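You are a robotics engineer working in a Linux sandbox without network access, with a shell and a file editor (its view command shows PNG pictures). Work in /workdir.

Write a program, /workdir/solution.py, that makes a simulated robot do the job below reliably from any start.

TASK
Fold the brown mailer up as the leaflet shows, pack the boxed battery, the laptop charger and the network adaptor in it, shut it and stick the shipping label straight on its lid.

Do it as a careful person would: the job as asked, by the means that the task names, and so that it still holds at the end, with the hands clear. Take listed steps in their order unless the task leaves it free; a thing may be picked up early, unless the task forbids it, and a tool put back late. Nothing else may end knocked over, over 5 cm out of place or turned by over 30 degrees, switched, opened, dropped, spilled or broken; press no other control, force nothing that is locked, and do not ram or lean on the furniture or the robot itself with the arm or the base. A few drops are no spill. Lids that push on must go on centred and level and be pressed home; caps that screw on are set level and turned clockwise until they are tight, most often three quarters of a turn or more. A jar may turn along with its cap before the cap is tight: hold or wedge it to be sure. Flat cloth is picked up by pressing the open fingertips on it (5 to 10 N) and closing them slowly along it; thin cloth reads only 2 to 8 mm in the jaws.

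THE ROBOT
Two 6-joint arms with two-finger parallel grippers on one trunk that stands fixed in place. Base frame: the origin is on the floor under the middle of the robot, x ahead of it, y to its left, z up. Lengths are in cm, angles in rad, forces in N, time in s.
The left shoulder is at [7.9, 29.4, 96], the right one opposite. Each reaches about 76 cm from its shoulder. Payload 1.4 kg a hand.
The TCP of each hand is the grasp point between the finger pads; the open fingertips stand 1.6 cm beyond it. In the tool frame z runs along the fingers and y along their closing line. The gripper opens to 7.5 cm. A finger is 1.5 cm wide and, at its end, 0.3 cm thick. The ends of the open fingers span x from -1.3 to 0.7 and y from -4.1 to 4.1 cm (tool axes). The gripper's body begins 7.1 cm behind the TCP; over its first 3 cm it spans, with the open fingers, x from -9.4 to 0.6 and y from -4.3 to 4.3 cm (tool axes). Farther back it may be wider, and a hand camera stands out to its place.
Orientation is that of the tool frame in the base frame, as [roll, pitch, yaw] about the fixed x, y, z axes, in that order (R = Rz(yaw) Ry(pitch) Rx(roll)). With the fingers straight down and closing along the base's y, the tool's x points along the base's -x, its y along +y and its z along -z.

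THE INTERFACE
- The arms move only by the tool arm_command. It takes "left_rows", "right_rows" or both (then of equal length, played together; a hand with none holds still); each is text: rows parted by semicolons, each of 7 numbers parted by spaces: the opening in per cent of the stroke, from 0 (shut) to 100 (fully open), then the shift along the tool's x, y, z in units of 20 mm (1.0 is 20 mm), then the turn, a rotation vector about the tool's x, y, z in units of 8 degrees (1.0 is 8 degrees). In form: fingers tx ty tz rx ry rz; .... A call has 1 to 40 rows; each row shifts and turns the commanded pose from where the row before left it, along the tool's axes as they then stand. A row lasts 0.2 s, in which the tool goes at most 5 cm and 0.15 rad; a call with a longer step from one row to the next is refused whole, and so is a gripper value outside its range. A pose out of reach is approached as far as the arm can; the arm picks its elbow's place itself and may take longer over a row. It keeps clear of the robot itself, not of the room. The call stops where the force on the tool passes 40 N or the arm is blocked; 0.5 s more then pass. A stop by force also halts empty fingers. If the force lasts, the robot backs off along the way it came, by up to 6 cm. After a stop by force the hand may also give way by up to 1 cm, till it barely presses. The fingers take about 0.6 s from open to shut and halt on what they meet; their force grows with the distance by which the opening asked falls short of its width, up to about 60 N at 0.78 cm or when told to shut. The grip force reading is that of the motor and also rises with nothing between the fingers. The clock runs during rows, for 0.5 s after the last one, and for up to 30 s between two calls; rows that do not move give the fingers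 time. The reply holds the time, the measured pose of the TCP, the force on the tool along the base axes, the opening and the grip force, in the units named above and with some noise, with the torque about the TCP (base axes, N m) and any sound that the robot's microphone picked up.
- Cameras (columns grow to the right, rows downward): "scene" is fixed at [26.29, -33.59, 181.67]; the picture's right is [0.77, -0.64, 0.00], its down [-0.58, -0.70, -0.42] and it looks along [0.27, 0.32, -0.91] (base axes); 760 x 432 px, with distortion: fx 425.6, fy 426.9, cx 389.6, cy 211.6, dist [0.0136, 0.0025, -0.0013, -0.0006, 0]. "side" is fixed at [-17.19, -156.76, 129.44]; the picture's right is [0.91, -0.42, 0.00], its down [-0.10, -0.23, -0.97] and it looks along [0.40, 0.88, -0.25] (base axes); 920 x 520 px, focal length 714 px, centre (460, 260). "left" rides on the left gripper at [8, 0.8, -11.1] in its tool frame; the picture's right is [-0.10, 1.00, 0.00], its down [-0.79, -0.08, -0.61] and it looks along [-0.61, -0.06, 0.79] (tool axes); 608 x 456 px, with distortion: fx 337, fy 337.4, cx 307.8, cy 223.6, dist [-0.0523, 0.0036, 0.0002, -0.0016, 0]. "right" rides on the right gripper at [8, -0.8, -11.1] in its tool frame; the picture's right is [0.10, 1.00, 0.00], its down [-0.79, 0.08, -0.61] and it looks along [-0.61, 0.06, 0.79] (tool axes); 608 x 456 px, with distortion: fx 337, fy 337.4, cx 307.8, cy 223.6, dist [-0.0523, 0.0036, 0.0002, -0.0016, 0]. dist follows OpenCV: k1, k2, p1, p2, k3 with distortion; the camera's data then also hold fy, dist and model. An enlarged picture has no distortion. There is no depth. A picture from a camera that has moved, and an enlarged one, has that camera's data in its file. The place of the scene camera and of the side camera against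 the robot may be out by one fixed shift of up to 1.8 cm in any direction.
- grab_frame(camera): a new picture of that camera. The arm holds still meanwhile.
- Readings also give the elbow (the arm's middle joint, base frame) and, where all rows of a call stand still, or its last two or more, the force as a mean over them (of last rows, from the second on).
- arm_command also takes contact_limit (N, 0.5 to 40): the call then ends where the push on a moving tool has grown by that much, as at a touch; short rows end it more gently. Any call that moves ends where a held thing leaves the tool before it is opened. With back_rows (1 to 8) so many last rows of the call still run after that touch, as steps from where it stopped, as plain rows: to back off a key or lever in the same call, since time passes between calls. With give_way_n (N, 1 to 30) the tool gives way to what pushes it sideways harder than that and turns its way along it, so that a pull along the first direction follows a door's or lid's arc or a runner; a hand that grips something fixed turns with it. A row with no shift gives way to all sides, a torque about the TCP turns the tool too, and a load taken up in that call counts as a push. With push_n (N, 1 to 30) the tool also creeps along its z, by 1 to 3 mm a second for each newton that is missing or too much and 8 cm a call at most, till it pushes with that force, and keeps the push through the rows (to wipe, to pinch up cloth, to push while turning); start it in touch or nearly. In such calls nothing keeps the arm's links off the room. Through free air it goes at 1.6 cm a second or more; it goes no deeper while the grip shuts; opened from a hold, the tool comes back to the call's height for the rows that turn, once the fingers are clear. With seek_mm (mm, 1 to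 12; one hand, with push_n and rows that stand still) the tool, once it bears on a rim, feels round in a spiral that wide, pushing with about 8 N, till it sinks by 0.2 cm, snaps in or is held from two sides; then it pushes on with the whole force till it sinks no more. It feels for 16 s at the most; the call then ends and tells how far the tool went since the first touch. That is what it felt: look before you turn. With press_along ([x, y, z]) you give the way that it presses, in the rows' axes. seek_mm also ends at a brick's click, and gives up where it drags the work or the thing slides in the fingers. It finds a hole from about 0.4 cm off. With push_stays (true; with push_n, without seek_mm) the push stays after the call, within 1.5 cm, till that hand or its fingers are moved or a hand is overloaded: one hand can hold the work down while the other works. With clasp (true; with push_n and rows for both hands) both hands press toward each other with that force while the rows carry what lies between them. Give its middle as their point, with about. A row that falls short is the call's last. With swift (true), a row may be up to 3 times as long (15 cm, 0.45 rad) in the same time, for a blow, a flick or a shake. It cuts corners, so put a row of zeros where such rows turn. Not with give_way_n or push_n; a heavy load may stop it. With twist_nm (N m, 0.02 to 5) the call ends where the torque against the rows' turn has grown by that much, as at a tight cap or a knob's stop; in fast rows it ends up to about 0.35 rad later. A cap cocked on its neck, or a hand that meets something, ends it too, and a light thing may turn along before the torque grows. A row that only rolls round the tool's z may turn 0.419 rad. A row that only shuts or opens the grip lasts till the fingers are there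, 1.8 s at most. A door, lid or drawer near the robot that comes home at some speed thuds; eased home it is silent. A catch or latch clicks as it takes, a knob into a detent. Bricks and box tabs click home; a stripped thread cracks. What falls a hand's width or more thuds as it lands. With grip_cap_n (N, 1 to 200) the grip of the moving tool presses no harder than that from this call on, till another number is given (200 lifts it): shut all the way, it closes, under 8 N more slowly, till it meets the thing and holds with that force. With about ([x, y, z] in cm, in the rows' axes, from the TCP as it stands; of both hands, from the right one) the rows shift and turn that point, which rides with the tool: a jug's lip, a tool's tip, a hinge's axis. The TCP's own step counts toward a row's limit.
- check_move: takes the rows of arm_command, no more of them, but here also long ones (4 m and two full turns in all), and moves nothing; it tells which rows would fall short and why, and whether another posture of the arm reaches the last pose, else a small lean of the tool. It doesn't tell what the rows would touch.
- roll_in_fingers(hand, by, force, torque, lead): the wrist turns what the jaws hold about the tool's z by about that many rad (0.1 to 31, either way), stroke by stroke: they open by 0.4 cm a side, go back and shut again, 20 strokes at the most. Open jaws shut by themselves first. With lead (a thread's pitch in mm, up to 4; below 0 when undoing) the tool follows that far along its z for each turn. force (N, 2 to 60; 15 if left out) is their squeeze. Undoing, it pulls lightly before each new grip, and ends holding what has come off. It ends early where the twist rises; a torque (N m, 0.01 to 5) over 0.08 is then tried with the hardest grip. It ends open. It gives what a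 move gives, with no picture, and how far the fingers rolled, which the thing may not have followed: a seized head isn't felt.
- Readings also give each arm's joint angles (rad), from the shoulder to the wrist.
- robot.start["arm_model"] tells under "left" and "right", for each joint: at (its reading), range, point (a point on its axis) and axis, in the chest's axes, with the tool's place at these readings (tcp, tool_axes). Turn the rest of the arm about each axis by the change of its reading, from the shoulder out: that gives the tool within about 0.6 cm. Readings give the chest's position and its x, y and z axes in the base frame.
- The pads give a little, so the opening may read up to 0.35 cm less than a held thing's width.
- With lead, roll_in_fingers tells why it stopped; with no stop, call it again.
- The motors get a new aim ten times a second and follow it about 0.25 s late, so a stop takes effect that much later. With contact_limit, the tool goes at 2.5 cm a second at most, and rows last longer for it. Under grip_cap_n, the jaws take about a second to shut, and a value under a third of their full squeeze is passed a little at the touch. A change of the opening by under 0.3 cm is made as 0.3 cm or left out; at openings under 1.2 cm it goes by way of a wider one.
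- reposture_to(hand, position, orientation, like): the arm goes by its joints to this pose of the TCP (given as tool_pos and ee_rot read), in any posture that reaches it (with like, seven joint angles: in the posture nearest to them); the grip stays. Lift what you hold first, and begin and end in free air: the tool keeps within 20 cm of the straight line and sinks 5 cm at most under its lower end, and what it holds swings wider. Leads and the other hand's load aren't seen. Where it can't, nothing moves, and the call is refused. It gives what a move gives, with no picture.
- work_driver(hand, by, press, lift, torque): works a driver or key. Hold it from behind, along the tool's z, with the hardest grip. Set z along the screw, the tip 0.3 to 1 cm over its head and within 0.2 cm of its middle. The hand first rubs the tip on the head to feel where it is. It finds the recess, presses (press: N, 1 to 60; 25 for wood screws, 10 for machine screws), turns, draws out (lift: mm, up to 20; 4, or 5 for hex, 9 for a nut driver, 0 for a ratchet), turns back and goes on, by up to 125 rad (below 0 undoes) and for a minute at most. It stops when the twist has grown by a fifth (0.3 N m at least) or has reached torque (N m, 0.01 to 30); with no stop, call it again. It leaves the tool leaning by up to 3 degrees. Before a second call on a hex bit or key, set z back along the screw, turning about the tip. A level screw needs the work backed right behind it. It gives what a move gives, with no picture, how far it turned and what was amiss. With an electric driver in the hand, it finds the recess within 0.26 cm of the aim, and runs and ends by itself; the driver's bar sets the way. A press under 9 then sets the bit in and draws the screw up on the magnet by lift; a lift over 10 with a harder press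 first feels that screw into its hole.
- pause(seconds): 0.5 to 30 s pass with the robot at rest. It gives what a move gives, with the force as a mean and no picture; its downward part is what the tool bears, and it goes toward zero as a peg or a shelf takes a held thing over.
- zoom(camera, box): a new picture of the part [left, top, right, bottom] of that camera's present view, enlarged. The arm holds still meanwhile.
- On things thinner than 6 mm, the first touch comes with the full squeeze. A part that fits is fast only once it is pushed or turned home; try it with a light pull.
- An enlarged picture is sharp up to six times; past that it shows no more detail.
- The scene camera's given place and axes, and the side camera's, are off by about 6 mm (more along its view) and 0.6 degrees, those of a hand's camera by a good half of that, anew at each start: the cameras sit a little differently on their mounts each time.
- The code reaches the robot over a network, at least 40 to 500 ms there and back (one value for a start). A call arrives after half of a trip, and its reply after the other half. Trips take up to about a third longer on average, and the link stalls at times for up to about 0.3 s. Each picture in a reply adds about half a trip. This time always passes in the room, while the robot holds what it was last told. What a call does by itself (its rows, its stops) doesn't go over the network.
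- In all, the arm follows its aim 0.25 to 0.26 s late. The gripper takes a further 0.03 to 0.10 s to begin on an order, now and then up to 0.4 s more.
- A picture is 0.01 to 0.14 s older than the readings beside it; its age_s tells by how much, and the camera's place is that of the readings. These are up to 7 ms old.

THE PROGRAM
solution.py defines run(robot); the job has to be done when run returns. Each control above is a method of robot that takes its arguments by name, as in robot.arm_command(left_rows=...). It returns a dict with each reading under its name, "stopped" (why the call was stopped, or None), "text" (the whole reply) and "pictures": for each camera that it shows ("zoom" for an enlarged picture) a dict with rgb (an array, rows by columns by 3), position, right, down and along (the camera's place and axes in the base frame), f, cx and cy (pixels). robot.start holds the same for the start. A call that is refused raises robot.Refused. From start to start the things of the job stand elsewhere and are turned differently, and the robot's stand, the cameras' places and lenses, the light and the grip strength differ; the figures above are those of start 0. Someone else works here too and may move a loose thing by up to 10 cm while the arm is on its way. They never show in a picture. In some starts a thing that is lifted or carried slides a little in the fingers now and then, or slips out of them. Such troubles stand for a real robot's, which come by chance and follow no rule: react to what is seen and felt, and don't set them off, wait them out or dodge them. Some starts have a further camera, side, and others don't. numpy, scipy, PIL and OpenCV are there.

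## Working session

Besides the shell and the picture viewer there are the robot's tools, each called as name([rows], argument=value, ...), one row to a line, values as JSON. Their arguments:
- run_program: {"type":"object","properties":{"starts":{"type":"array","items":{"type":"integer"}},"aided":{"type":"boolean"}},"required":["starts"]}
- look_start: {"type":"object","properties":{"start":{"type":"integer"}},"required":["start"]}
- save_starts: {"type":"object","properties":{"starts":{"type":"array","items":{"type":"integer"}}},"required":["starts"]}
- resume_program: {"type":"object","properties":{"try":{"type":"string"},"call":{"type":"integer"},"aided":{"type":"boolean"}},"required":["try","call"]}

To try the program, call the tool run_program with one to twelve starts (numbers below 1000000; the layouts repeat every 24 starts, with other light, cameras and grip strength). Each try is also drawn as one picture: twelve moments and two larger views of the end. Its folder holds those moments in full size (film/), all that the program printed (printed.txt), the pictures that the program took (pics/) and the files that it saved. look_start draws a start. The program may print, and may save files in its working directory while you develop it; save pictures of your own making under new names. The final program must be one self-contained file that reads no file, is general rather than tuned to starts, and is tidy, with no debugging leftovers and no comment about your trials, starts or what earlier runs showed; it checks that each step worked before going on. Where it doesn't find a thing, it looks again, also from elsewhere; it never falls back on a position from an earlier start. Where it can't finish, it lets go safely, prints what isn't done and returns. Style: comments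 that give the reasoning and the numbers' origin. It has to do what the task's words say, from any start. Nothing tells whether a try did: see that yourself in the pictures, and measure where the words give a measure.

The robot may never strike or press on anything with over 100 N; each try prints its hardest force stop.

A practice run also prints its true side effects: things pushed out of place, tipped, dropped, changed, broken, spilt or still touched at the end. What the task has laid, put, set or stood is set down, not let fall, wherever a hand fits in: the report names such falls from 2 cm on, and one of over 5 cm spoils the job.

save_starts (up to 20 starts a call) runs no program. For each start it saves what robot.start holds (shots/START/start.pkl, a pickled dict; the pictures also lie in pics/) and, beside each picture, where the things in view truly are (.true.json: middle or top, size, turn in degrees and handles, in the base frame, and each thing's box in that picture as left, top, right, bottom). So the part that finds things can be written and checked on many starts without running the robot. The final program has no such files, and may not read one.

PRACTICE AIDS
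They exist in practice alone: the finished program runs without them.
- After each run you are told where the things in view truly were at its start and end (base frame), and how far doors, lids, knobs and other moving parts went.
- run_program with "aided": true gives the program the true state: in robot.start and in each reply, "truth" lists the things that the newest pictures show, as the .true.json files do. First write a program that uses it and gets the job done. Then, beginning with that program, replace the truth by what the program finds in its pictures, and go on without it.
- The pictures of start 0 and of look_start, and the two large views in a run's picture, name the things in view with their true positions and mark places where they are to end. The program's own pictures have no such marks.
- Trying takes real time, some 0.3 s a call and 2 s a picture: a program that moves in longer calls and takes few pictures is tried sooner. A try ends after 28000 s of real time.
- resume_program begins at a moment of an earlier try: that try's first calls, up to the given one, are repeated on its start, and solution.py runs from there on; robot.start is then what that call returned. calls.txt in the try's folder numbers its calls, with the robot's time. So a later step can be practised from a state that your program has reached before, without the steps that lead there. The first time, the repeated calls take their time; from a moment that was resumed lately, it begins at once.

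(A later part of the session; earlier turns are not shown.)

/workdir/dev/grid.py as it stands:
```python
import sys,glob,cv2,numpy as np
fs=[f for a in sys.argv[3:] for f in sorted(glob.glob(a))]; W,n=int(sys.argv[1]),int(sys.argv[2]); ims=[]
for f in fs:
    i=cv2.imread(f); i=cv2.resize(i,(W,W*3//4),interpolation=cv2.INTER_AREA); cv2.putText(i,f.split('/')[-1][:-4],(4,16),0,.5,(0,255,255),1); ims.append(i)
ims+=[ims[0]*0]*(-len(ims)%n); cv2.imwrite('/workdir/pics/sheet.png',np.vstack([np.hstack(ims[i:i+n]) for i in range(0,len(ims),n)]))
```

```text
truly, parts that move: brown mailer right lid wing turns from 90 (shut) to 0 (open) degrees: 0 at the start, -0.4 to 122.6 on the way, 89.2 at the end; brown mailer right back ear turns from 90 (shut) to 0 (open) degrees: 0 at the start, -28.3 to 139.2 on the way, 89.4 at the end; brown mailer lid turns from 90 (shut) to 0 (open) degrees: -0 at the start, -39.5 to 91.5 on the way, 91.5 at the end; brown mailer tuck flap turns from 90 (shut) to 0 (open) degrees: -0 at the start, -1.4 to 138.6 on the way, 88.2 at the end; brown mailer back wall turns from 90 (shut) to 0 (open) degrees: -0 at the start, -0 to 148.7 on the way, 91 at the end; brown mailer right outer wall turns from 90 (shut) to 0 (open) degrees: -0 at the start, -0 to 90.3 on the way, 89.6 at the end; brown mailer right wall top turns from 90 (shut) to 0 (open) degrees: 0 at the start, 0 to 91.6 on the way, 91.3 at the end; brown mailer right inner wall turns from 90 (shut) to 0 (open) degrees: 0 at the start, 0 to 111 on the way, 88.1 at the end
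Done: find the things.
Done: fold up the front and back walls.
Done: fold in the ears.
Setback: the end wall is not between the fingers.
Still to do: lock the left wall.
Done: fold and lock the end walls.
Done: pack the three items.
Done: shut the mailer.
Done: stick on the label.

start 85: the program ran to its end; ended at 1650 s after 754 calls; force stops 0; side effects: none; picture: runs/155_start85/film.png
truly, at the start (base frame, cm): brown mailer middle [37.6, -9.6, 74.1], turned -78.0 degrees; boxed battery middle [50.1, 28.2, 74.8], turned 94.0 degrees; brown mailer inside top [37.9, -9.5, 74.3], turned -78.0 degrees; laptop charger middle [40.4, 39.9, 75.1], turned -1.0 degrees; network adaptor middle [54.9, -28.8, 74.8], turned 130.0 degrees; shipping label middle [54.6, -45.1, 81.5], turned -94.0 degrees; brown mailer left inner wall middle [33.1, 11.8, 74.1], turned to 0.0 degrees (shut 90.0, open 0.0); brown mailer left wall top middle [33.9, 8.0, 74.1], turned to 0.0 degrees (shut 90.0, open 0.0); brown mailer left outer wall middle [34.7, 4.1, 74.1], turned to -0.0 degrees (shut 90.0, open 0.0); brown mailer left front ear middle [26.8, 0.5, 74.1], turned to -0.0 degrees (shut 90.0, open 0.0); brown mailer left back ear middle [43.3, 4.0, 74.1], turned to 0.0 degrees (shut 90.0, open 0.0); brown mailer left lid wing middle [51.6, 5.4, 74.1], turned to 0.0 degrees (shut 90.0, open 0.0); brown mailer front wall middle [29.2, -11.4, 74.1], turned to -0.0 degrees (shut 90.0, open 0.0); brown mailer back wall middle [45.9, -7.9, 74.1], turned to -0.0 degrees (shut 90.0, open 0.0); brown mailer right inner wall middle [42.0, -31.0, 74.1], turned to 0.0 degrees (shut 90.0, open 0.0); brown mailer lid middle [54.1, -6.1, 74.1], turned to -0.0 degrees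 (shut 90.0, open 0.0)
truly, at the end (base frame, cm): brown mailer middle [36.3, 0.2, 74.1], turned -90.0 degrees; boxed battery middle [36.3, 0.4, 75.1], turned 89.0 degrees; brown mailer inside top [36.7, 0.2, 74.3], turned -90.0 degrees; laptop charger middle [36.3, 2.8, 77.1], turned -91.0 degrees; network adaptor middle [36.0, -4.8, 76.8], turned -180.0 degrees; shipping label middle [35.8, -1.1, 81.4], turned -87.0 degrees; brown mailer left wall top middle [36.3, 10.2, 81.4], turned to 90.6 degrees (shut 90.0, open 0.0); brown mailer right wall top middle [36.4, -9.9, 81.5], turned to 82.1 degrees (shut 90.0, open 0.0); brown mailer left front ear middle [33.5, 10.2, 77.7], turned to 89.4 degrees (shut 90.0, open 0.0); brown mailer left outer wall middle [36.3, 10.5, 77.8], turned to 89.6 degrees (shut 90.0, open 0.0); brown mailer right front ear middle [33.6, -9.9, 77.7], turned to 89.4 degrees (shut 90.0, open 0.0); brown mailer right outer wall middle [36.4, -10.2, 77.8], turned to 89.7 degrees (shut 90.0, open 0.0); brown mailer left lid wing middle [36.6, 9.4, 78.6], turned to 89.2 degrees (shut 90.0, open 0.0); brown mailer left inner wall middle [36.3, 9.8, 77.9], turned to 88.9 degrees (shut 90.0, open 0.0); brown mailer right inner wall middle [36.4, -9.5, 78.0], turned to 97.3 degrees (shut 90.0, open 0.0); brown mailer right lid wing middle [36.6, -9.1, 78.6], turned to 89.2 degrees (shut 90.0, open 0.0)
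truly, parts that move: brown mailer left inner wall turns from 90 (shut) to 0 (open) degrees: 0 at the start, 0 to 111.1 on the way, 88.9 at the end; brown mailer left wall top turns from 90 (shut) to 0 (open) degrees: 0 at the start, -0.4 to 91.7 on the way, 90.6 at the end; brown mailer left outer wall turns from 90 (shut) to 0 (open) degrees: -0 at the start, -0.2 to 90.3 on the way, 89.6 at the end; brown mailer left front ear turns from 90 (shut) to 0 (open) degrees: -0 at the start, -9.1 to 151.9 on the way, 89.4 at the end; brown mailer left back ear turns from 90 (shut) to 0 (open) degrees: 0 at the start, -31.7 to 142.2 on the way, 89.4 at the end; brown mailer left lid wing turns from 90 (shut) to 0 (open) degrees: 0 at the start, -1 to 115.5 on the way, 89.2 at the end; brown mailer front wall turns from 90 (shut) to 0 (open) degrees: -0 at the start, -0 to 140.9 on the way, 89.3 at the end; brown mailer back wall turns from 90 (shut) to 0 (open) degrees: -0 at the start, -0 to 149.6 on the way, 91 at the end
Done: find the things.
Done: fold up the front and back walls.
Done: fold in the ears.
Done: fold and lock the end walls.
Done: pack the three items.
Done: shut the mailer.
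Done: stick on the label.

start 86: the program ran to its end; ended at 754 s after 298 calls; force stops 0; side effects: none; picture: runs/155_start86/film.png
truly, at the start (base frame, cm): brown mailer middle [47.6, 2.0, 74.1], turned -120.0 degrees; boxed battery middle [52.0, 40.3, 74.8], turned 109.0 degrees; brown mailer inside top [47.9, 1.8, 74.3], turned -120.0 degrees; laptop charger middle [31.2, 43.1, 75.1], turned 69.0 degrees; network adaptor middle [36.7, -32.8, 74.8], turned -91.0 degrees; shipping label middle [56.2, -30.5, 81.5], turned -108.0 degrees; brown mailer right front ear middle [34.3, -4.4, 74.1], turned to -0.0 degrees (shut 90.0, open 0.0); brown mailer right wall top middle [38.7, -13.7, 74.1], turned to 0.0 degrees (shut 90.0, open 0.0); brown mailer right outer wall middle [40.7, -10.2, 74.1], turned to -0.0 degrees (shut 90.0, open 0.0); brown mailer right inner wall middle [36.8, -17.0, 74.1], turned to 0.0 degrees (shut 90.0, open 0.0); brown mailer front wall middle [40.2, 6.2, 74.1], turned to -0.0 degrees (shut 90.0, open 0.0); brown mailer right back ear middle [48.9, -12.7, 74.1], turned to 0.0 degrees (shut 90.0, open 0.0); brown mailer back wall middle [55.0, -2.3, 74.1], turned to -0.0 degrees (shut 90.0, open 0.0); brown mailer left front ear middle [46.3, 16.7, 74.1], turned to -0.0 degrees (shut 90.0, open 0.0); brown mailer right lid wing middle [56.3, -16.7, 74.1], turned to 0.0 degrees (shut 90.0, open 0.0); brown mailer left outer wall middle [54.5, 14.1, 74.1], turned to -0.0 degrees (shut 90.0, open 0.0)
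truly, at the end (base frame, cm): brown mailer middle [41.5, 1.0, 74.1], turned -80.0 degrees; boxed battery middle [52.0, 40.3, 74.8], turned 109.0 degrees; brown mailer inside top [41.9, 1.1, 74.3], turned -80.0 degrees; laptop charger middle [31.2, 43.1, 75.1], turned 69.0 degrees; network adaptor middle [36.7, -32.8, 74.8], turned -91.0 degrees; shipping label middle [56.2, -30.5, 81.5], turned -108.0 degrees; brown mailer left inner wall middle [37.7, 22.5, 74.2], turned to 0.0 degrees (shut 90.0, open 0.0); brown mailer left wall top middle [38.3, 18.7, 74.2], turned to 0.1 degrees (shut 90.0, open 0.0); brown mailer right inner wall middle [45.3, -20.5, 74.2], turned to 0.1 degrees (shut 90.0, open 0.0); brown mailer left outer wall middle [39.0, 14.8, 74.2], turned to 0.1 degrees (shut 90.0, open 0.0); brown mailer left front ear middle [31.1, 11.5, 74.2], turned to 0.0 degrees (shut 90.0, open 0.0); brown mailer right front ear middle [35.3, -12.4, 74.2], turned to 0.0 degrees (shut 90.0, open 0.0); brown mailer right wall top middle [44.6, -16.7, 74.2], turned to 0.1 degrees (shut 90.0, open 0.0); brown mailer right outer wall middle [43.9, -12.8, 74.2], turned to 0.2 degrees (shut 90.0, open 0.0); brown mailer left back ear middle [47.6, 14.4, 74.2], turned to 0.1 degrees (shut 90.0, open 0.0); label feeder middle [60.5, -31.9, 77.7], turned -108.0 degrees
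truly, parts that move: brown mailer right front ear turns from 90 (shut) to 0 (open) degrees: -0 at the start, -0 to 0.1 on the way, 0 at the end; brown mailer right wall top turns from 90 (shut) to 0 (open) degrees: 0 at the start, 0 to 0.1 on the way, 0.1 at the end; brown mailer right outer wall turns from 90 (shut) to 0 (open) degrees: -0 at the start, -0 to 0.2 on the way, 0.2 at the end; brown mailer right inner wall turns from 90 (shut) to 0 (open) degrees: 0 at the start, 0 to 0.1 on the way, 0.1 at the end; brown mailer front wall turns from 90 (shut) to 0 (open) degrees: -0 at the start, -0 to 1.1 on the way, 0.1 at the end; brown mailer right back ear turns from 90 (shut) to 0 (open) degrees: 0 at the start, 0 to 0.3 on the way, 0.1 at the end; brown mailer back wall turns from 90 (shut) to 0 (open) degrees: -0 at the start, -0 to -0 on the way, 0 at the end; brown mailer left front ear turns from 90 (shut) to 0 (open) degrees: -0 at the start, -0.1 to 0.1 on the way, 0 at the end
Done: find the things.
Setback: the front edge slips off the finger.
Still to do: raise the front wall.
Setback: the front edge slips off the finger.
Still to do: raise the front wall.
Setback: the front edge slips off the finger.
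Still to do: raise the front wall.
Setback: the front edge slips off the finger.
Still to do: raise the front wall.
Stopped: could not raise the front wall. Not done: fold up the front and back walls; fold in the ears; fold and lock the end walls; pack the three items; shut the mailer; stick on the label.

start 83: the program ran to its end; ended at 1742 s after 796 calls; force stops 0; side effects: none; picture: runs/155_start83/film.png
truly, at the start (base frame, cm): brown mailer middle [40.3, -12.5, 74.1], turned 32.0 degrees; boxed battery middle [54.7, 27.2, 74.8], turned 155.0 degrees; brown mailer inside top [40.1, -12.2, 74.3], turned 32.0 degrees; laptop charger middle [30.5, 31.7, 75.1], turned -147.0 degrees; network adaptor middle [26.5, -31.5, 74.8], turned 41.0 degrees; shipping label middle [43.4, -39.2, 81.5], turned -81.0 degrees; brown mailer tuck flap middle [27.1, 8.7, 74.1], turned to -0.0 degrees (shut 90.0, open 0.0); brown mailer lid middle [31.4, 1.9, 74.1], turned to -0.0 degrees (shut 90.0, open 0.0); brown mailer left front ear middle [34.4, -26.0, 74.1], turned to -0.0 degrees (shut 90.0, open 0.0); brown mailer left outer wall middle [28.4, -19.9, 74.1], turned to -0.0 degrees (shut 90.0, open 0.0); brown mailer left lid wing middle [21.3, -4.5, 74.1], turned to 0.0 degrees (shut 90.0, open 0.0); brown mailer left wall top middle [25.0, -22.0, 74.1], turned to -0.0 degrees (shut 90.0, open 0.0); brown mailer right lid wing middle [41.5, 8.0, 74.1], turned to 0.0 degrees (shut 90.0, open 0.0); brown mailer left inner wall middle [21.7, -24.0, 74.1], turned to -0.0 degrees (shut 90.0, open 0.0); brown mailer back wall middle [35.8, -5.2, 74.1], turned to -0.0 degrees (shut 90.0, open 0.0); brown mailer front wall middle [44.8, -19.7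, 74.1], turned to -0.0 degrees (shut 90.0, open 0.0)
truly, at the end (base frame, cm): brown mailer middle [36.3, 2.1, 74.1], turned -87.0 degrees; boxed battery middle [36.4, 1.7, 75.1], turned -88.0 degrees; brown mailer inside top [36.7, 2.2, 74.3], turned -87.0 degrees; laptop charger middle [36.5, 4.7, 77.1], turned 93.0 degrees; network adaptor middle [37.0, -3.3, 76.8], turned 4.0 degrees; shipping label middle [36.1, 0.6, 81.4], turned -85.0 degrees; label feeder middle [47.8, -38.4, 77.7], turned -81.0 degrees; brown mailer left wall top middle [35.8, 12.1, 81.4], turned to 91.1 degrees (shut 90.0, open 0.0); brown mailer left front ear middle [33.0, 12.0, 77.7], turned to 89.4 degrees (shut 90.0, open 0.0); brown mailer left outer wall middle [35.8, 12.5, 77.8], turned to 89.6 degrees (shut 90.0, open 0.0); brown mailer left lid wing middle [36.1, 11.4, 78.6], turned to 89.2 degrees (shut 90.0, open 0.0); brown mailer left inner wall middle [35.8, 11.8, 77.9], turned to 88.4 degrees (shut 90.0, open 0.0); brown mailer left back ear middle [38.4, 12.3, 77.6], turned to 89.4 degrees (shut 90.0, open 0.0); brown mailer right wall top middle [36.8, -7.9, 81.5], turned to 90.1 degrees (shut 90.0, open 0.0); brown mailer right front ear middle [34.0, -8.0, 77.7], turned to 89.4 degrees (shut 90.0, open 0.0); brown mailer right outer wall middle [36.8, -8.2, 77.8], turned to 89.6 degrees (shut 90.0, open 0.0)
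truly, parts that move: brown mailer tuck flap turns from 90 (shut) to 0 (open) degrees: -0 at the start, -0 to 134.1 on the way, 88.2 at the end; brown mailer lid turns from 90 (shut) to 0 (open) degrees: -0 at the start, -38.6 to 91.5 on the way, 91.5 at the end; brown mailer left front ear turns from 90 (shut) to 0 (open) degrees: -0 at the start, -8.3 to 149 on the way, 89.4 at the end; brown mailer left outer wall turns from 90 (shut) to 0 (open) degrees: -0 at the start, -0.2 to 90.3 on the way, 89.6 at the end; brown mailer left lid wing turns from 90 (shut) to 0 (open) degrees: 0 at the start, -0.3 to 130.8 on the way, 89.2 at the end; brown mailer left wall top turns from 90 (shut) to 0 (open) degrees: -0 at the start, -0.4 to 91.4 on the way, 91.1 at the end; brown mailer right lid wing turns from 90 (shut) to 0 (open) degrees: 0 at the start, -0.5 to 124.1 on the way, 89.2 at the end; brown mailer left inner wall turns from 90 (shut) to 0 (open) degrees: -0 at the start, -0 to 111 on the way, 88.4 at the end
Done: find the things.
Done: fold up the front and back walls.
Done: fold in the ears.
Done: fold and lock the end walls.
Setback: stopped in row 4 (left hand): the held thing left the tool; the commanded pose is now the measured one.
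Still to do: pack the charger.
Still to do: pack the adaptor.
Done: pack the three items.
Done: shut the mailer.
Done: stick on the label.

start 87: the program ran to its end; ended at 2114 s after 801 calls; force stops 0; side effects: none; picture: runs/155_start87/film.png
truly, at the start (base frame, cm): brown mailer middle [50.8, 15.6, 74.1], turned 54.0 degrees; boxed battery middle [54.6, 46.0, 74.8], turned 23.0 degrees; brown mailer inside top [50.4, 15.9, 74.3], turned 54.0 degrees; laptop charger middle [36.5, 45.6, 75.1], turned -72.0 degrees; network adaptor middle [31.9, -27.8, 74.8], turned 62.0 degrees; shipping label middle [45.5, -30.5, 81.5], turned -97.0 degrees; brown mailer lid middle [37.0, 25.5, 74.1], turned to -0.0 degrees (shut 90.0, open 0.0); brown mailer tuck flap middle [30.4, 30.1, 74.1], turned to -0.0 degrees (shut 90.0, open 0.0); brown mailer right lid wing middle [44.0, 35.1, 74.1], turned to 0.0 degrees (shut 90.0, open 0.0); brown mailer left inner wall middle [38.0, -2.2, 74.1], turned to 0.0 degrees (shut 90.0, open 0.0); brown mailer back wall middle [43.8, 20.6, 74.1], turned to -0.0 degrees (shut 90.0, open 0.0); brown mailer left wall top middle [40.3, 1.0, 74.1], turned to 0.0 degrees (shut 90.0, open 0.0); brown mailer right back ear middle [51.0, 30.4, 74.1], turned to 0.0 degrees (shut 90.0, open 0.0); brown mailer left lid wing middle [30.2, 15.7, 74.1], turned to 0.0 degrees (shut 90.0, open 0.0); brown mailer left back ear middle [36.9, 10.6, 74.1], turned to 0.0 degrees (shut 90.0, open 0.0); brown mailer left outer wall middle [42.6, 4.2, 74.1], turned to -0.0 degrees (shut 90.0, open 0.0)
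truly, at the end (base frame, cm): brown mailer middle [35.4, 0.1, 74.1], turned -83.0 degrees; boxed battery middle [35.6, 0.1, 75.1], turned 98.0 degrees; brown mailer inside top [35.8, 0.2, 74.3], turned -83.0 degrees; laptop charger middle [34.6, 2.6, 77.1], turned -79.0 degrees; network adaptor middle [36.9, -5.0, 76.8], turned 8.0 degrees; shipping label middle [45.5, -30.5, 81.5], turned -97.0 degrees; brown mailer left wall top middle [34.2, 10.1, 81.5], turned to 88.8 degrees (shut 90.0, open 0.0); label feeder middle [50.0, -31.0, 77.7], turned -97.0 degrees; brown mailer right wall top middle [36.6, -9.8, 81.5], turned to 80.4 degrees (shut 90.0, open 0.0); brown mailer left lid wing middle [45.5, 13.3, 84.0], turned to -1.2 degrees (shut 90.0, open 0.0); brown mailer right front ear middle [33.8, -10.1, 77.7], turned to 89.4 degrees (shut 90.0, open 0.0); brown mailer left outer wall middle [34.2, 10.4, 77.8], turned to 89.6 degrees (shut 90.0, open 0.0); brown mailer left front ear middle [31.4, 9.7, 77.7], turned to 89.4 degrees (shut 90.0, open 0.0); brown mailer left inner wall middle [34.3, 9.7, 77.9], turned to 90.6 degrees (shut 90.0, open 0.0); brown mailer right outer wall middle [36.6, -10.2, 77.8], turned to 89.7 degrees (shut 90.0, open 0.0); brown mailer right inner wall middle [36.5, -9.5, 78.0], turned to 98.9 degrees (shut 90.0, open 0.0)
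truly, parts that move: brown mailer lid turns from 90 (shut) to 0 (open) degrees: -0 at the start, -3.5 to 12.7 on the way, -1.5 at the end; brown mailer tuck flap turns from 90 (shut) to 0 (open) degrees: -0 at the start, -0 to 0.1 on the way, 0.1 at the end; brown mailer right lid wing turns from 90 (shut) to 0 (open) degrees: 0 at the start, -0.4 to 1.5 on the way, 0.1 at the end; brown mailer left inner wall turns from 90 (shut) to 0 (open) degrees: 0 at the start, 0 to 111.7 on the way, 90.6 at the end; brown mailer back wall turns from 90 (shut) to 0 (open) degrees: -0 at the start, -0 to 148.8 on the way, 56.9 at the end; brown mailer left wall top turns from 90 (shut) to 0 (open) degrees: 0 at the start, -0.4 to 89.1 on the way, 88.8 at the end; brown mailer right back ear turns from 90 (shut) to 0 (open) degrees: 0 at the start, -28.9 to 136.1 on the way, 89.3 at the end; brown mailer left lid wing turns from 90 (shut) to 0 (open) degrees: 0 at the start, -13.1 to 1.6 on the way, -1.2 at the end
Done: find the things.
Done: fold up the front and back walls.
Done: fold in the ears.
Done: fold and lock the end walls.
Setback: stopped in row 9 (left hand): the held thing left the tool; the commanded pose is now the measured one.
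Still to do: pack the battery.
Done: pack the three items.
Setback: the lid is not between the fingers.
Still to do: bend the tuck flap.
Setback: the left hand can't reach its work.
Still to do: bend the tuck flap.
Setback: the lid is not between the fingers.
Still to do: bend the tuck flap.
Setback: the left hand can't reach its work.
Still to do: bend the tuck flap.
Stopped: could not bend the tuck flap. Not done: shut the mailer; stick on the label.

start 74: the program ran to its end; ended at 719 s after 362 calls; force stops 0; side effects: none; picture: runs/155_start74/film.png
truly, at the start (base frame, cm): brown mailer middle [40.6, 6.5, 74.1], turned -86.0 degrees; boxed battery middle [58.7, 35.0, 74.8], turned -123.0 degrees; brown mailer inside top [41.0, 6.5, 74.3], turned -86.0 degrees; laptop charger middle [39.9, 42.4, 75.1], turned -35.0 degrees; network adaptor middle [54.7, -20.4, 74.8], turned 161.0 degrees; shipping label middle [64.8, -32.1, 81.5], turned -76.0 degrees; brown mailer left front ear middle [31.5, 18.1, 74.1], turned to -0.0 degrees (shut 90.0, open 0.0); brown mailer front wall middle [32.1, 5.9, 74.1], turned to -0.0 degrees (shut 90.0, open 0.0); brown mailer left outer wall middle [39.7, 20.4, 74.1], turned to -0.0 degrees (shut 90.0, open 0.0); brown mailer left wall top middle [39.5, 24.4, 74.1], turned to 0.0 degrees (shut 90.0, open 0.0); brown mailer left inner wall middle [39.2, 28.3, 74.1], turned to 0.0 degrees (shut 90.0, open 0.0); brown mailer left back ear middle [48.2, 19.1, 74.1], turned to 0.0 degrees (shut 90.0, open 0.0); brown mailer back wall middle [49.2, 7.0, 74.1], turned to -0.0 degrees (shut 90.0, open 0.0); brown mailer right front ear middle [33.0, -6.2, 74.1], turned to -0.0 degrees (shut 90.0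, open 0.0); brown mailer right outer wall middle [41.5, -7.5, 74.1], turned to -0.0 degrees (shut 90.0, open 0.0); brown mailer left lid wing middle [56.6, 19.4, 74.1], turned to 0.0 degrees (shut 90.0, open 0.0)
truly, at the end (base frame, cm): brown mailer middle [41.9, 5.8, 74.1], turned -91.0 degrees; boxed battery middle [58.7, 35.0, 74.8], turned -123.0 degrees; brown mailer inside top [42.3, 5.8, 74.3], turned -91.0 degrees; laptop charger middle [44.9, 47.9, 75.1], turned -45.0 degrees; network adaptor middle [54.7, -20.4, 74.8], turned 161.0 degrees; shipping label middle [64.8, -32.1, 81.5], turned -76.0 degrees; brown mailer left inner wall middle [42.4, 27.6, 74.2], turned to 0.3 degrees (shut 90.0, open 0.0); brown mailer left lid wing middle [48.2, 17.5, 86.0], turned to 0.0 degrees (shut 90.0, open 0.0); brown mailer left wall top middle [42.3, 23.8, 74.2], turned to -0.3 degrees (shut 90.0, open 0.0); brown mailer left front ear middle [38.8, 15.8, 77.9], turned to 91.7 degrees (shut 90.0, open 0.0); brown mailer left outer wall middle [42.2, 19.8, 74.2], turned to 0.2 degrees (shut 90.0, open 0.0); brown mailer right inner wall middle [41.3, -16.1, 74.2], turned to 0.1 degrees (shut 90.0, open 0.0); brown mailer left back ear middle [47.9, 17.7, 77.6], turned to -11.6 degrees (shut 90.0, open 0.0); brown mailer right wall top middle [41.4, -12.2, 74.2], turned to 0.1 degrees (shut 90.0, open 0.0); brown mailer right front ear middle [36.1, -6.2, 77.6], turned to -1.2 degrees (shut 90.0, open 0.0); brown mailer front wall middle [36.4, 5.9, 77.7], turned to 81.2 degrees (shut 90.0, open 0.0)
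truly, parts that move: brown mailer left front ear turns from 90 (shut) to 0 (open) degrees: -0 at the start, -6.4 to 159.2 on the way, 91.7 at the end; brown mailer front wall turns from 90 (shut) to 0 (open) degrees: -0 at the start, -0 to 139.3 on the way, 81.2 at the end; brown mailer left outer wall turns from 90 (shut) to 0 (open) degrees: -0 at the start, -0.1 to 3.3 on the way, 0.2 at the end; brown mailer left wall top turns from 90 (shut) to 0 (open) degrees: 0 at the start, -0.4 to 0 on the way, -0.3 at the end; brown mailer left inner wall turns from 90 (shut) to 0 (open) degrees: 0 at the start, -0.1 to 0.4 on the way, 0.3 at the end; brown mailer left back ear turns from 90 (shut) to 0 (open) degrees: 0 at the start, -28.8 to 0.1 on the way, -11.6 at the end; brown mailer back wall turns from 90 (shut) to 0 (open) degrees: -0 at the start, -0 to 148.8 on the way, 83.9 at the end; brown mailer right front ear turns from 90 (shut) to 0 (open) degrees: -0 at the start, -6.4 to -0 on the way, -1.2 at the end
Done: find the things.
Done: fold up the front and back walls.
Setback: the battery is not where it was.
Setback: the battery is not where it was.
Setback: the battery is not where it was.
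Setback: the battery is not where it was.
Setback: the battery is not where it was.
Setback: the battery is not where it was.
Setback: the battery is not where it was.
Setback: the battery is not where it was.
Setback: the battery is not where it was.
Setback: the battery is not where it was.
Setback: the battery is not where it was.
Setback: the battery is not where it was.
Setback: the battery is not where it was.
Setback: the battery is not where it was.
Setback: the battery is not where it was.
Setback: the battery is not where it was.
Stopped: could not make room for the hands. Not done: fold in the ears; fold and lock the end walls; pack the three items; shut the mailer; stick on the label.

start 81: the program ran to its end; ended at 1866 s after 794 calls; force stops 0; side effects: none; picture: runs/155_start81/film.png
truly, at the start (base frame, cm): brown mailer middle [45.6, 6.7, 74.1], turned -110.0 degrees; boxed battery middle [54.6, 42.4, 74.8], turned 57.0 degrees; brown mailer inside top [46.0, 6.6, 74.3], turned -110.0 degrees; laptop charger middle [35.0, 46.7, 75.1], turned -83.0 degrees; network adaptor middle [49.6, -25.3, 74.8], turned 17.0 degrees; shipping label middle [53.8, -37.0, 81.5], turned -91.0 degrees; brown mailer front wall middle [37.6, 9.6, 74.1], turned to -0.0 degrees (shut 90.0, open 0.0); brown mailer left front ear middle [41.9, 21.0, 74.1], turned to -0.0 degrees (shut 90.0, open 0.0); label feeder middle [58.3, -37.1, 77.7], turned -91.0 degrees; brown mailer right front ear middle [33.6, -1.8, 74.1], turned to -0.0 degrees (shut 90.0, open 0.0); brown mailer left outer wall middle [50.4, 19.9, 74.1], turned to -0.0 degrees (shut 90.0, open 0.0); brown mailer left wall top middle [51.8, 23.6, 74.1], turned to 0.0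 degrees (shut 90.0, open 0.0); brown mailer left inner wall middle [53.1, 27.3, 74.1], turned to 0.0 degrees (shut 90.0, open 0.0); brown mailer right outer wall middle [40.8, -6.5, 74.1], turned to -0.0 degrees (shut 90.0, open 0.0); brown mailer back wall middle [53.7, 3.8, 74.1], turned to -0.0 degrees (shut 90.0, open 0.0); brown mailer left back ear middle [57.7, 15.2, 74.1], turned to 0.0 degrees (shut 90.0, open 0.0)
truly, at the end (base frame, cm): brown mailer middle [38.1, 0.5, 74.1], turned -89.0 degrees; boxed battery middle [38.4, 0.7, 75.1], turned -88.0 degrees; brown mailer inside top [38.5, 0.5, 74.3], turned -89.0 degrees; laptop charger middle [37.6, 3.1, 77.1], turned 94.0 degrees; network adaptor middle [38.9, -4.3, 76.8], turned 2.0 degrees; shipping label middle [37.7, -1.0, 81.4], turned -88.0 degrees; brown mailer left wall top middle [37.9, 10.6, 81.4], turned to 90.8 degrees (shut 90.0, open 0.0); brown mailer right wall top middle [38.4, -9.5, 81.5], turned to 80.7 degrees (shut 90.0, open 0.0); brown mailer left front ear middle [35.1, 10.5, 77.7], turned to 89.4 degrees (shut 90.0, open 0.0); brown mailer left outer wall middle [37.9, 10.9, 77.8], turned to 89.6 degrees (shut 90.0, open 0.0); brown mailer right front ear middle [35.6, -9.5, 77.7], turned to 89.5 degrees (shut 90.0, open 0.0); brown mailer right outer wall middle [38.4, -9.8, 77.8], turned to 89.7 degrees (shut 90.0, open 0.0); brown mailer left lid wing middle [38.2, 9.8, 78.6], turned to 89.2 degrees (shut 90.0, open 0.0); brown mailer left inner wall middle [37.9, 10.2, 77.9], turned to 88.6 degrees (shut 90.0, open 0.0); brown mailer right inner wall middle [38.4, -9.1, 78.0], turned to 98.7 degrees (shut 90.0, open 0.0); brown mailer right lid wing middle [38.6, -8.7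, 78.6], turned to 89.2 degrees (shut 90.0, open 0.0)
truly, parts that move: brown mailer front wall turns from 90 (shut) to 0 (open) degrees: -0 at the start, -0 to 140.2 on the way, 89.3 at the end; brown mailer left front ear turns from 90 (shut) to 0 (open) degrees: -0 at the start, -7.6 to 143.9 on the way, 89.4 at the end; brown mailer right front ear turns from 90 (shut) to 0 (open) degrees: -0 at the start, -7.6 to 159.2 on the way, 89.5 at the end; brown mailer left outer wall turns from 90 (shut) to 0 (open) degrees: -0 at the start, -0.1 to 90.3 on the way, 89.6 at the end; brown mailer left wall top turns from 90 (shut) to 0 (open) degrees: 0 at the start, -0.4 to 91.5 on the way, 90.8 at the end; brown mailer left inner wall turns from 90 (shut) to 0 (open) degrees: 0 at the start, 0 to 109.4 on the way, 88.6 at the end; brown mailer right outer wall turns from 90 (shut) to 0 (open) degrees: -0 at the start, -0 to 90.3 on the way, 89.7 at the end; brown mailer back wall turns from 90 (shut) to 0 (open) degrees: -0 at the start, -0 to 149.1 on the way, 91 at the end
Done: find the things.
Done: fold up the front and back walls.
Done: fold in the ears.
Done: fold and lock the end walls.
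Done: pack the three items.
Done: shut the mailer.
Done: stick on the label.

start 89: the program ran to its end; ended at 1986 s after 864 calls; force stops 0; side effects: none; picture: runs/155_start89/film.png
truly, at the start (base frame, cm): brown mailer middle [46.3, 11.0, 74.1], turned -131.0 degrees; boxed battery middle [56.3, 42.3, 74.8], turned -80.0 degrees; brown mailer inside top [46.6, 10.7, 74.3], turned -131.0 degrees; laptop charger middle [40.1, 38.3, 75.1], turned 157.0 degrees; network adaptor middle [35.0, -16.1, 74.8], turned -124.0 degrees; shipping label middle [44.6, -29.2, 81.5], turned -65.0 degrees; brown mailer right inner wall middle [32.0, -5.5, 74.1], turned to 0.0 degrees (shut 90.0, open 0.0); brown mailer right wall top middle [34.5, -2.6, 74.1], turned to 0.0 degrees (shut 90.0, open 0.0); brown mailer right outer wall middle [37.1, 0.4, 74.1], turned to -0.0 degrees (shut 90.0, open 0.0); brown mailer right front ear middle [32.0, 7.3, 74.1], turned to -0.0 degrees (shut 90.0, open 0.0); brown mailer right back ear middle [44.7, -3.7, 74.1], turned to 0.0 degrees (shut 90.0, open 0.0); brown mailer front wall middle [39.9, 16.6, 74.1], turned to -0.0 degrees (shut 90.0, open 0.0); brown mailer left front ear middle [48.0, 25.7, 74.1], turned to -0.0 degrees (shut 90.0, open 0.0); brown mailer right lid wing middle [51.2, -9.0, 74.1], turned to 0.0 degrees (shut 90.0, open 0.0); brown mailer back wall middle [52.8, 5.4, 74.1], turned to -0.0 degrees (shut 90.0, open 0.0); brown mailer left outer wall middle [55.5, 21.5, 74.1], turned to -0.0 degrees (shut 90.0, open 0.0)
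truly, at the end (base frame, cm): brown mailer middle [39.9, 0.7, 74.1], turned -88.0 degrees; boxed battery middle [40.0, 1.2, 75.1], turned 92.0 degrees; brown mailer inside top [40.3, 0.7, 74.3], turned -88.0 degrees; laptop charger middle [39.9, 3.5, 77.1], turned 92.0 degrees; network adaptor middle [40.6, -4.4, 76.8], turned 3.0 degrees; shipping label middle [39.6, -0.5, 81.4], turned -85.0 degrees; label feeder middle [48.6, -27.3, 77.7], turned -65.0 degrees; brown mailer left wall top middle [39.5, 10.7, 81.5], turned to 90.1 degrees (shut 90.0, open 0.0); brown mailer right wall top middle [40.2, -9.3, 81.5], turned to 82.5 degrees (shut 90.0, open 0.0); brown mailer right front ear middle [37.4, -9.4, 77.7], turned to 89.4 degrees (shut 90.0, open 0.0); brown mailer left front ear middle [36.7, 10.6, 77.7], turned to 89.4 degrees (shut 90.0, open 0.0); brown mailer left outer wall middle [39.5, 11.0, 77.8], turned to 89.6 degrees (shut 90.0, open 0.0); brown mailer right outer wall middle [40.2, -9.6, 77.8], turned to 89.7 degrees (shut 90.0, open 0.0); brown mailer left inner wall middle [39.5, 10.3, 77.9], turned to 89.3 degrees (shut 90.0, open 0.0); brown mailer right inner wall middle [40.2, -8.9, 78.0], turned to 96.8 degrees (shut 90.0, open 0.0); brown mailer left lid wing middle [39.8, 9.9, 78.6], turned to 89.2 degrees (shut 90.0, open 0.0)
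truly, parts that move: brown mailer right inner wall turns from 90 (shut) to 0 (open) degrees: 0 at the start, -1 to 99.1 on the way, 96.8 at the end; brown mailer right wall top turns from 90 (shut) to 0 (open) degrees: 0 at the start, -1.1 to 94.3 on the way, 82.5 at the end; brown mailer right outer wall turns from 90 (shut) to 0 (open) degrees: -0 at the start, -0 to 90.3 on the way, 89.7 at the end; brown mailer right front ear turns from 90 (shut) to 0 (open) degrees: -0 at the start, -9.8 to 151.7 on the way, 89.4 at the end; brown mailer right back ear turns from 90 (shut) to 0 (open) degrees: 0 at the start, -28.2 to 143.7 on the way, 89.4 at the end; brown mailer front wall turns from 90 (shut) to 0 (open) degrees: -0 at the start, -0 to 141.2 on the way, 89.3 at the end; brown mailer left front ear turns from 90 (shut) to 0 (open) degrees: -0 at the start, -9.8 to 149.2 on the way, 89.4 at the end; brown mailer right lid wing turns from 90 (shut) to 0 (open) degrees: 0 at the start, -0.3 to 121.5 on the way, 89.2 at the end
Done: find the things.
Done: fold up the front and back walls.
Setback: the right hand can't reach its work.
Still to do: fold in the left back ear.
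Done: fold in the ears.
Done: fold and lock the end walls.
Setback: a finger has come down on the battery.
Still to do: pack the battery.
Still to do: pack the battery.
Done: pack the three items.
Done: shut the mailer.
Done: stick on the label.

start 90: the program ran to its end; ended at 1991 s after 914 calls; force stops 0; side effects: none; picture: runs/155_start90/film.png
truly, at the start (base frame, cm): brown mailer middle [46.4, -21.0, 74.1], turned -16.0 degrees; boxed battery middle [40.9, 26.0, 74.8], turned -12.0 degrees; brown mailer inside top [46.6, -20.6, 74.3], turned -16.0 degrees; laptop charger middle [30.1, 11.0, 75.1], turned 158.0 degrees; network adaptor middle [27.8, -36.9, 74.8], turned 95.0 degrees; shipping label middle [35.1, -38.5, 81.5], turned -115.0 degrees; brown mailer left lid wing middle [39.6, -1.6, 74.1], turned to 0.0 degrees (shut 90.0, open 0.0); brown mailer left back ear middle [37.0, -9.6, 74.1], turned to 0.0 degrees (shut 90.0, open 0.0); brown mailer left inner wall middle [25.4, -15.0, 74.1], turned to 0.0 degrees (shut 90.0, open 0.0); brown mailer left wall top middle [29.1, -16.1, 74.1], turned to 0.0 degrees (shut 90.0, open 0.0); brown mailer left outer wall middle [33.0, -17.2, 74.1], turned to -0.0 degrees (shut 90.0, open 0.0); brown mailer left front ear middle [32.5, -25.7, 74.1], turned to -0.0 degrees (shut 90.0, open 0.0); label feeder middle [39.2, -40.4, 77.7], turned -115.0 degrees; brown mailer lid middle [51.0, -4.6, 74.1], turned to -0.0 degrees (shut 90.0, open 0.0); brown mailer back wall middle [48.8, -12.7, 74.1], turned to -0.0 degrees (shut 90.0, open 0.0); brown mailer front wall middle [44.1, -29.2, 74.1], turned to -0.0 degrees (shut 90.0, open 0.0)
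truly, at the end (base frame, cm): brown mailer middle [37.0, 0.1, 74.1], turned -87.0 degrees; boxed battery middle [37.0, 0.5, 75.1], turned -88.0 degrees; brown mailer inside top [37.4, 0.1, 74.3], turned -87.0 degrees; laptop charger middle [37.0, 2.7, 77.1], turned 92.0 degrees; network adaptor middle [38.1, -5.1, 76.8], turned -177.0 degrees; shipping label middle [36.7, -1.2, 81.4], turned -86.0 degrees; label feeder middle [39.2, -40.4, 77.7], turned -115.0 degrees; brown mailer left wall top middle [36.5, 10.1, 81.5], turned to 81.4 degrees (shut 90.0, open 0.0); brown mailer right wall top middle [37.4, -9.9, 81.4], turned to 91.6 degrees (shut 90.0, open 0.0); brown mailer left front ear middle [33.7, 10.0, 77.7], turned to 89.4 degrees (shut 90.0, open 0.0); brown mailer left outer wall middle [36.5, 10.4, 77.8], turned to 89.7 degrees (shut 90.0, open 0.0); brown mailer right front ear middle [34.7, -10.0, 77.7], turned to 89.4 degrees (shut 90.0, open 0.0); brown mailer left inner wall middle [36.5, 9.7, 78.0], turned to 98.0 degrees (shut 90.0, open 0.0); brown mailer left lid wing middle [36.8, 9.3, 78.6], turned to 89.2 degrees (shut 90.0, open 0.0); brown mailer right outer wall middle [37.5, -10.2, 77.8], turned to 89.6 degrees (shut 90.0, open 0.0); brown mailer left back ear middle [39.2, 10.2, 77.6], turned to 89.4 degrees (shut 90.0, open 0.0)
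truly, parts that move: brown mailer left lid wing turns from 90 (shut) to 0 (open) degrees: 0 at the start, -0.8 to 129.9 on the way, 89.2 at the end; brown mailer left back ear turns from 90 (shut) to 0 (open) degrees: 0 at the start, -30.7 to 148.8 on the way, 89.4 at the end; brown mailer left inner wall turns from 90 (shut) to 0 (open) degrees: 0 at the start, 0 to 109.7 on the way, 98 at the end; brown mailer left wall top turns from 90 (shut) to 0 (open) degrees: 0 at the start, -0.4 to 97.8 on the way, 81.4 at the end; brown mailer left outer wall turns from 90 (shut) to 0 (open) degrees: -0 at the start, -0 to 90.4 on the way, 89.7 at the end; brown mailer left front ear turns from 90 (shut) to 0 (open) degrees: -0 at the start, -8.6 to 155.8 on the way, 89.4 at the end; brown mailer lid turns from 90 (shut) to 0 (open) degrees: -0 at the start, -41.3 to 91.5 on the way, 91.5 at the end; brown mailer back wall turns from 90 (shut) to 0 (open) degrees: -0 at the start, -0 to 149.3 on the way, 91 at the end
Done: find the things.
Done: fold up the front and back walls.
Done: fold in the ears.
Setback: the end wall is not between the fingers.
Still to do: lock the left wall.
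Still to do: lock the left wall.
Done: fold and lock the end walls.
Setback: stopped in row 6 (left hand): the held thing left the tool; the commanded pose is now the measured one.
Still to do: pack the charger.
Still to do: pack the adaptor.
Done: pack the three items.
Done: shut the mailer.
Done: stick on the label.

start 92: the program ran to its end; ended at 327 s after 181 calls; force stops 0; side effects: none; picture: runs/155_start92/film.png
truly, at the start (base frame, cm): brown mailer middle [36.9, -7.4, 74.1], turned -110.0 degrees; boxed battery middle [37.4, 27.7, 74.8], turned -160.0 degrees; brown mailer inside top [37.3, -7.6, 74.3], turned -110.0 degrees; laptop charger middle [54.7, 22.6, 75.1], turned 133.0 degrees; network adaptor middle [35.6, -50.8, 74.8], turned -155.0 degrees; shipping label middle [56.0, -42.2, 81.5], turned -63.0 degrees; brown mailer right wall top middle [30.7, -24.3, 74.1], turned to 0.0 degrees (shut 90.0, open 0.0); brown mailer right outer wall middle [32.0, -20.5, 74.1], turned to -0.0 degrees (shut 90.0, open 0.0); brown mailer right inner wall middle [29.3, -27.9, 74.1], turned to 0.0 degrees (shut 90.0, open 0.0); brown mailer left front ear middle [33.3, 6.9, 74.1], turned to -0.0 degrees (shut 90.0, open 0.0); brown mailer right back ear middle [40.6, -21.7, 74.1], turned to 0.0 degrees (shut 90.0, open 0.0); brown mailer front wall middle [28.9, -4.4, 74.1], turned to -0.0 degrees (shut 90.0, open 0.0); brown mailer right front ear middle [24.8, -15.9, 74.1], turned to -0.0 degrees (shut 90.0, open 0.0); brown mailer left outer wall middle [41.8, 5.7, 74.1], turned to -0.0 degrees (shut 90.0, open 0.0); brown mailer right lid wing middle [48.5, -24.4, 74.1], turned to 0.0 degrees (shut 90.0, open 0.0); brown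 mailer left wall top middle [43.2, 9.4, 74.1], turned to 0.0 degrees (shut 90.0, open 0.0)
truly, at the end (base frame, cm): brown mailer middle [36.9, -7.4, 74.1], turned -110.0 degrees; boxed battery middle [37.4, 27.7, 74.8], turned -160.0 degrees; brown mailer inside top [37.3, -7.6, 74.3], turned -110.0 degrees; laptop charger middle [54.7, 22.6, 75.1], turned 133.0 degrees; network adaptor middle [35.6, -50.8, 74.8], turned -155.0 degrees; shipping label middle [56.0, -42.2, 81.5], turned -63.0 degrees; brown mailer right inner wall middle [29.3, -27.9, 74.1], turned to 0.0 degrees (shut 90.0, open 0.0); brown mailer right wall top middle [30.7, -24.3, 74.1], turned to 0.0 degrees (shut 90.0, open 0.0); brown mailer right outer wall middle [32.0, -20.5, 74.1], turned to -0.0 degrees (shut 90.0, open 0.0); brown mailer right back ear middle [40.6, -21.7, 74.1], turned to 0.0 degrees (shut 90.0, open 0.0); brown mailer right front ear middle [24.8, -15.9, 74.1], turned to -0.0 degrees (shut 90.0, open 0.0); brown mailer right lid wing middle [48.5, -24.4, 74.1], turned to 0.0 degrees (shut 90.0, open 0.0); brown mailer left inner wall middle [44.6, 13.1, 74.1], turned to 0.0 degrees (shut 90.0, open 0.0); brown mailer left front ear middle [33.3, 6.9, 74.1], turned to -0.0 degrees (shut 90.0, open 0.0); brown mailer back wall middle [45.0, -10.4, 74.1], turned to -0.0 degrees (shut 90.0, open 0.0); label feeder middle [60.0, -40.1, 77.7], turned -63.0 degrees
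truly, parts that move: brown mailer right wall top turns from 90 (shut) to 0 (open) degrees: 0 at the start, 0 to 0 on the way, 0 at the end; brown mailer right outer wall turns from 90 (shut) to 0 (open) degrees: -0 at the start, -0 to -0 on the way, -0 at the end; brown mailer right inner wall turns from 90 (shut) to 0 (open) degrees: 0 at the start, 0 to 0 on the way, 0 at the end; brown mailer left front ear turns from 90 (shut) to 0 (open) degrees: -0 at the start, -0 to -0 on the way, -0 at the end; brown mailer right back ear turns from 90 (shut) to 0 (open) degrees: 0 at the start, 0 to 0 on the way, 0 at the end; brown mailer front wall turns from 90 (shut) to 0 (open) degrees: -0 at the start, -0 to -0 on the way, -0 at the end; brown mailer right front ear turns from 90 (shut) to 0 (open) degrees: -0 at the start, -0 to -0 on the way, -0 at the end; brown mailer left outer wall turns from 90 (shut) to 0 (open) degrees: -0 at the start, -0 to -0 on the way, -0 at the end
Setback: the blank did not show well enough to calibrate.
Setback: the blank did not show well enough to calibrate.
Stopped: the blank did not show well enough to calibrate. Not done: find the things; fold up the front and back walls; fold in the ears; fold and lock the end walls; pack the three items; shut the mailer; stick on the label.
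```

```bash
cd /workdir; cp solution.py old/solution_run155.py; for s in 92 74 87 86; do echo $s; ls runs/155_start$s/pics | wc -l; done; ls runs/155_start92/pics | head -70 | tr '\n' ' '
```

```text
92
140
74
246
87
338
86
104
000_left.json 000_left.png 000_right.json 000_right.png 000_scene.json 000_scene.png 000_side.json 000_side.png 004_scene.json 004_scene.png 005_zoom.json 005_zoom.png 006_zoom.json 006_zoom.png 010_scene.json 010_scene.png 011_zoom.json 011_zoom.png 014_left.json 014_left.png 018_left.json 018_left.png 022_left.json 022_left.png 026_left.json 026_left.png 030_left.json 030_left.png 034_left.json 034_left.png 038_left.json 038_left.png 042_left.json 042_left.png 047_right.json 047_right.png 051_right.json 051_right.png 055_right.json 055_right.png 058_right.json 058_right.png 062_right.json 062_right.png 066_right.json 066_right.png 069_right.json 069_right.png 073_right.json 073_right.png 076_zoom.json 076_zoom.png 079_scene.json 079_scene.png 080_zoom.json 080_zoom.png 081_zoom.json 081_zoom.png 085_scene.json 085_scene.png 086_zoom.json 086_zoom.png 089_left.json 089_left.png 093_left.json 093_left.png 096_left.json 096_left.png 100_left.json 100_left.png 
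```

View /workdir/runs/155_start87/film.png

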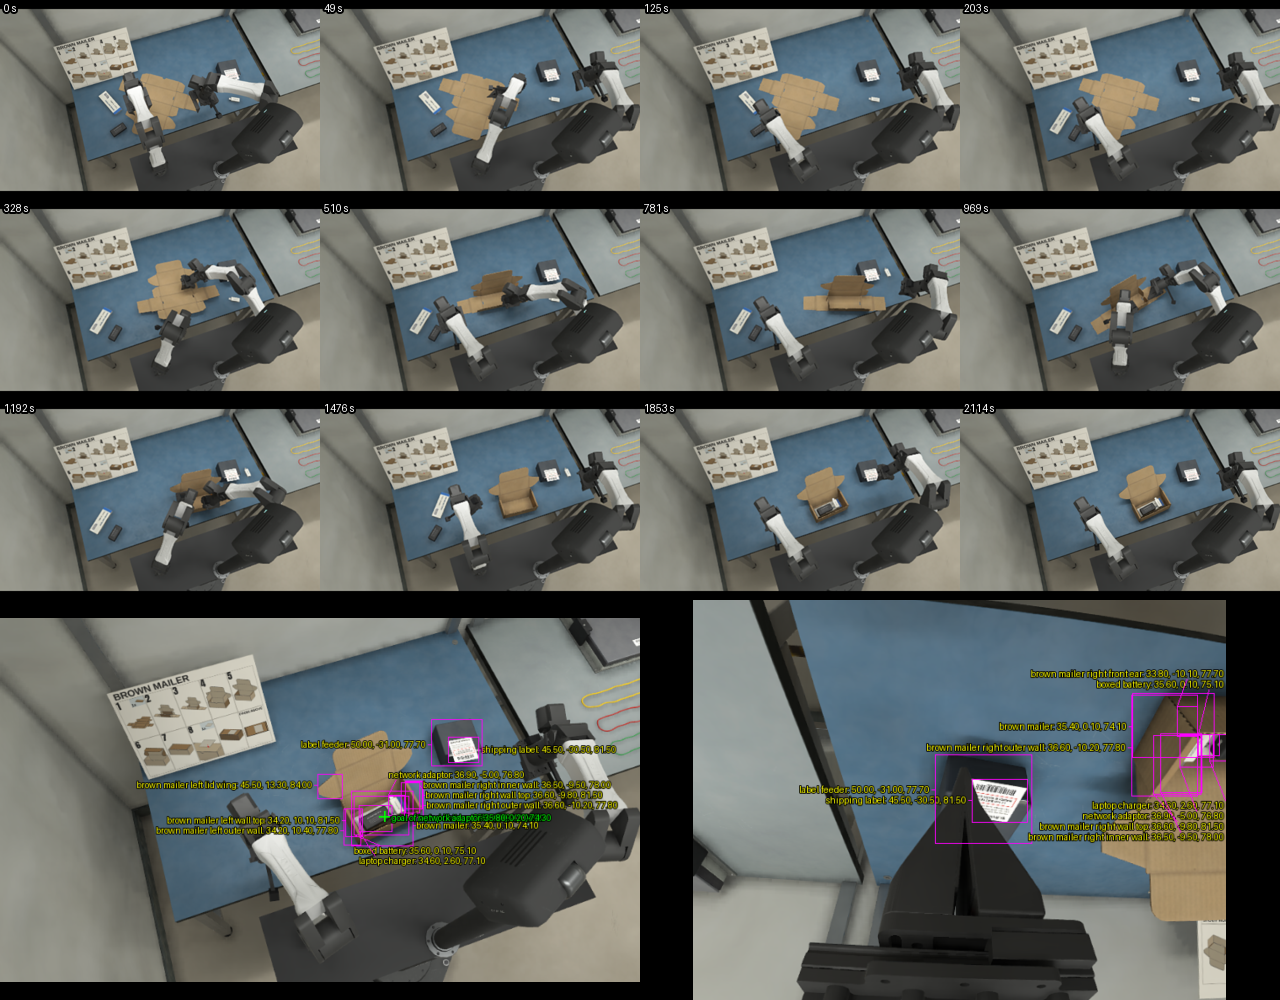

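```bash
cd /workdir; ls -l --time-style=full-iso runs/155_start*/printed.txt | awk '{print $6,$7,$9}'; cd runs/155_start92/pics; python3 /workdir/dev/grid.py 400 5 011_zoom.png 014_left.png 018_left.png 022_left.png 026_left.png 030_left.png 034_left.png 038_left.png 042_left.png 076_zoom.png 047_right.png 051_right.png 055_right.png 058_right.png 062_right.png; cp /workdir/pics/sheet.png /workdir/pics/s92.png; cd /workdir; ls runs/155_start74/pics | grep png | tail -8; tail -12 runs/155_start74/calls.txt
```

```text
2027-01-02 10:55:52.718427225 runs/155_start74/printed.txt
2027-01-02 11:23:19.214487403 runs/155_start79/printed.txt
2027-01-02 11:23:24.406487593 runs/155_start81/printed.txt
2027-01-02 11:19:29.326479001 runs/155_start82/printed.txt
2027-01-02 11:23:17.482487339 runs/155_start83/printed.txt
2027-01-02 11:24:48.446490664 runs/155_start84/printed.txt
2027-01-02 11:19:09.522478277 runs/155_start85/printed.txt
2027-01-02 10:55:52.970427234 runs/155_start86/printed.txt
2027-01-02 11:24:37.986490282 runs/155_start87/printed.txt
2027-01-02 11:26:56.862495358 runs/155_start89/printed.txt
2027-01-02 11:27:20.654496227 runs/155_start90/printed.txt
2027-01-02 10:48:28.286410981 runs/155_start92/printed.txt
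396_zoom.png
397_zoom.png
398_zoom.png
401_left.png
407_zoom.png
408_zoom.png
409_zoom.png
410_zoom.png
351 702.9 s zoom
352 708.3 s arm_command
353 709.5 s pause
354 709.7 s grab_frame
355 710.7 s arm_command
356 712.0 s arm_command
357 714.5 s arm_command
358 718.0 s arm_command
359 718.2 s zoom
360 718.5 s zoom
361 718.9 s zoom
362 719.2 s zoom
```

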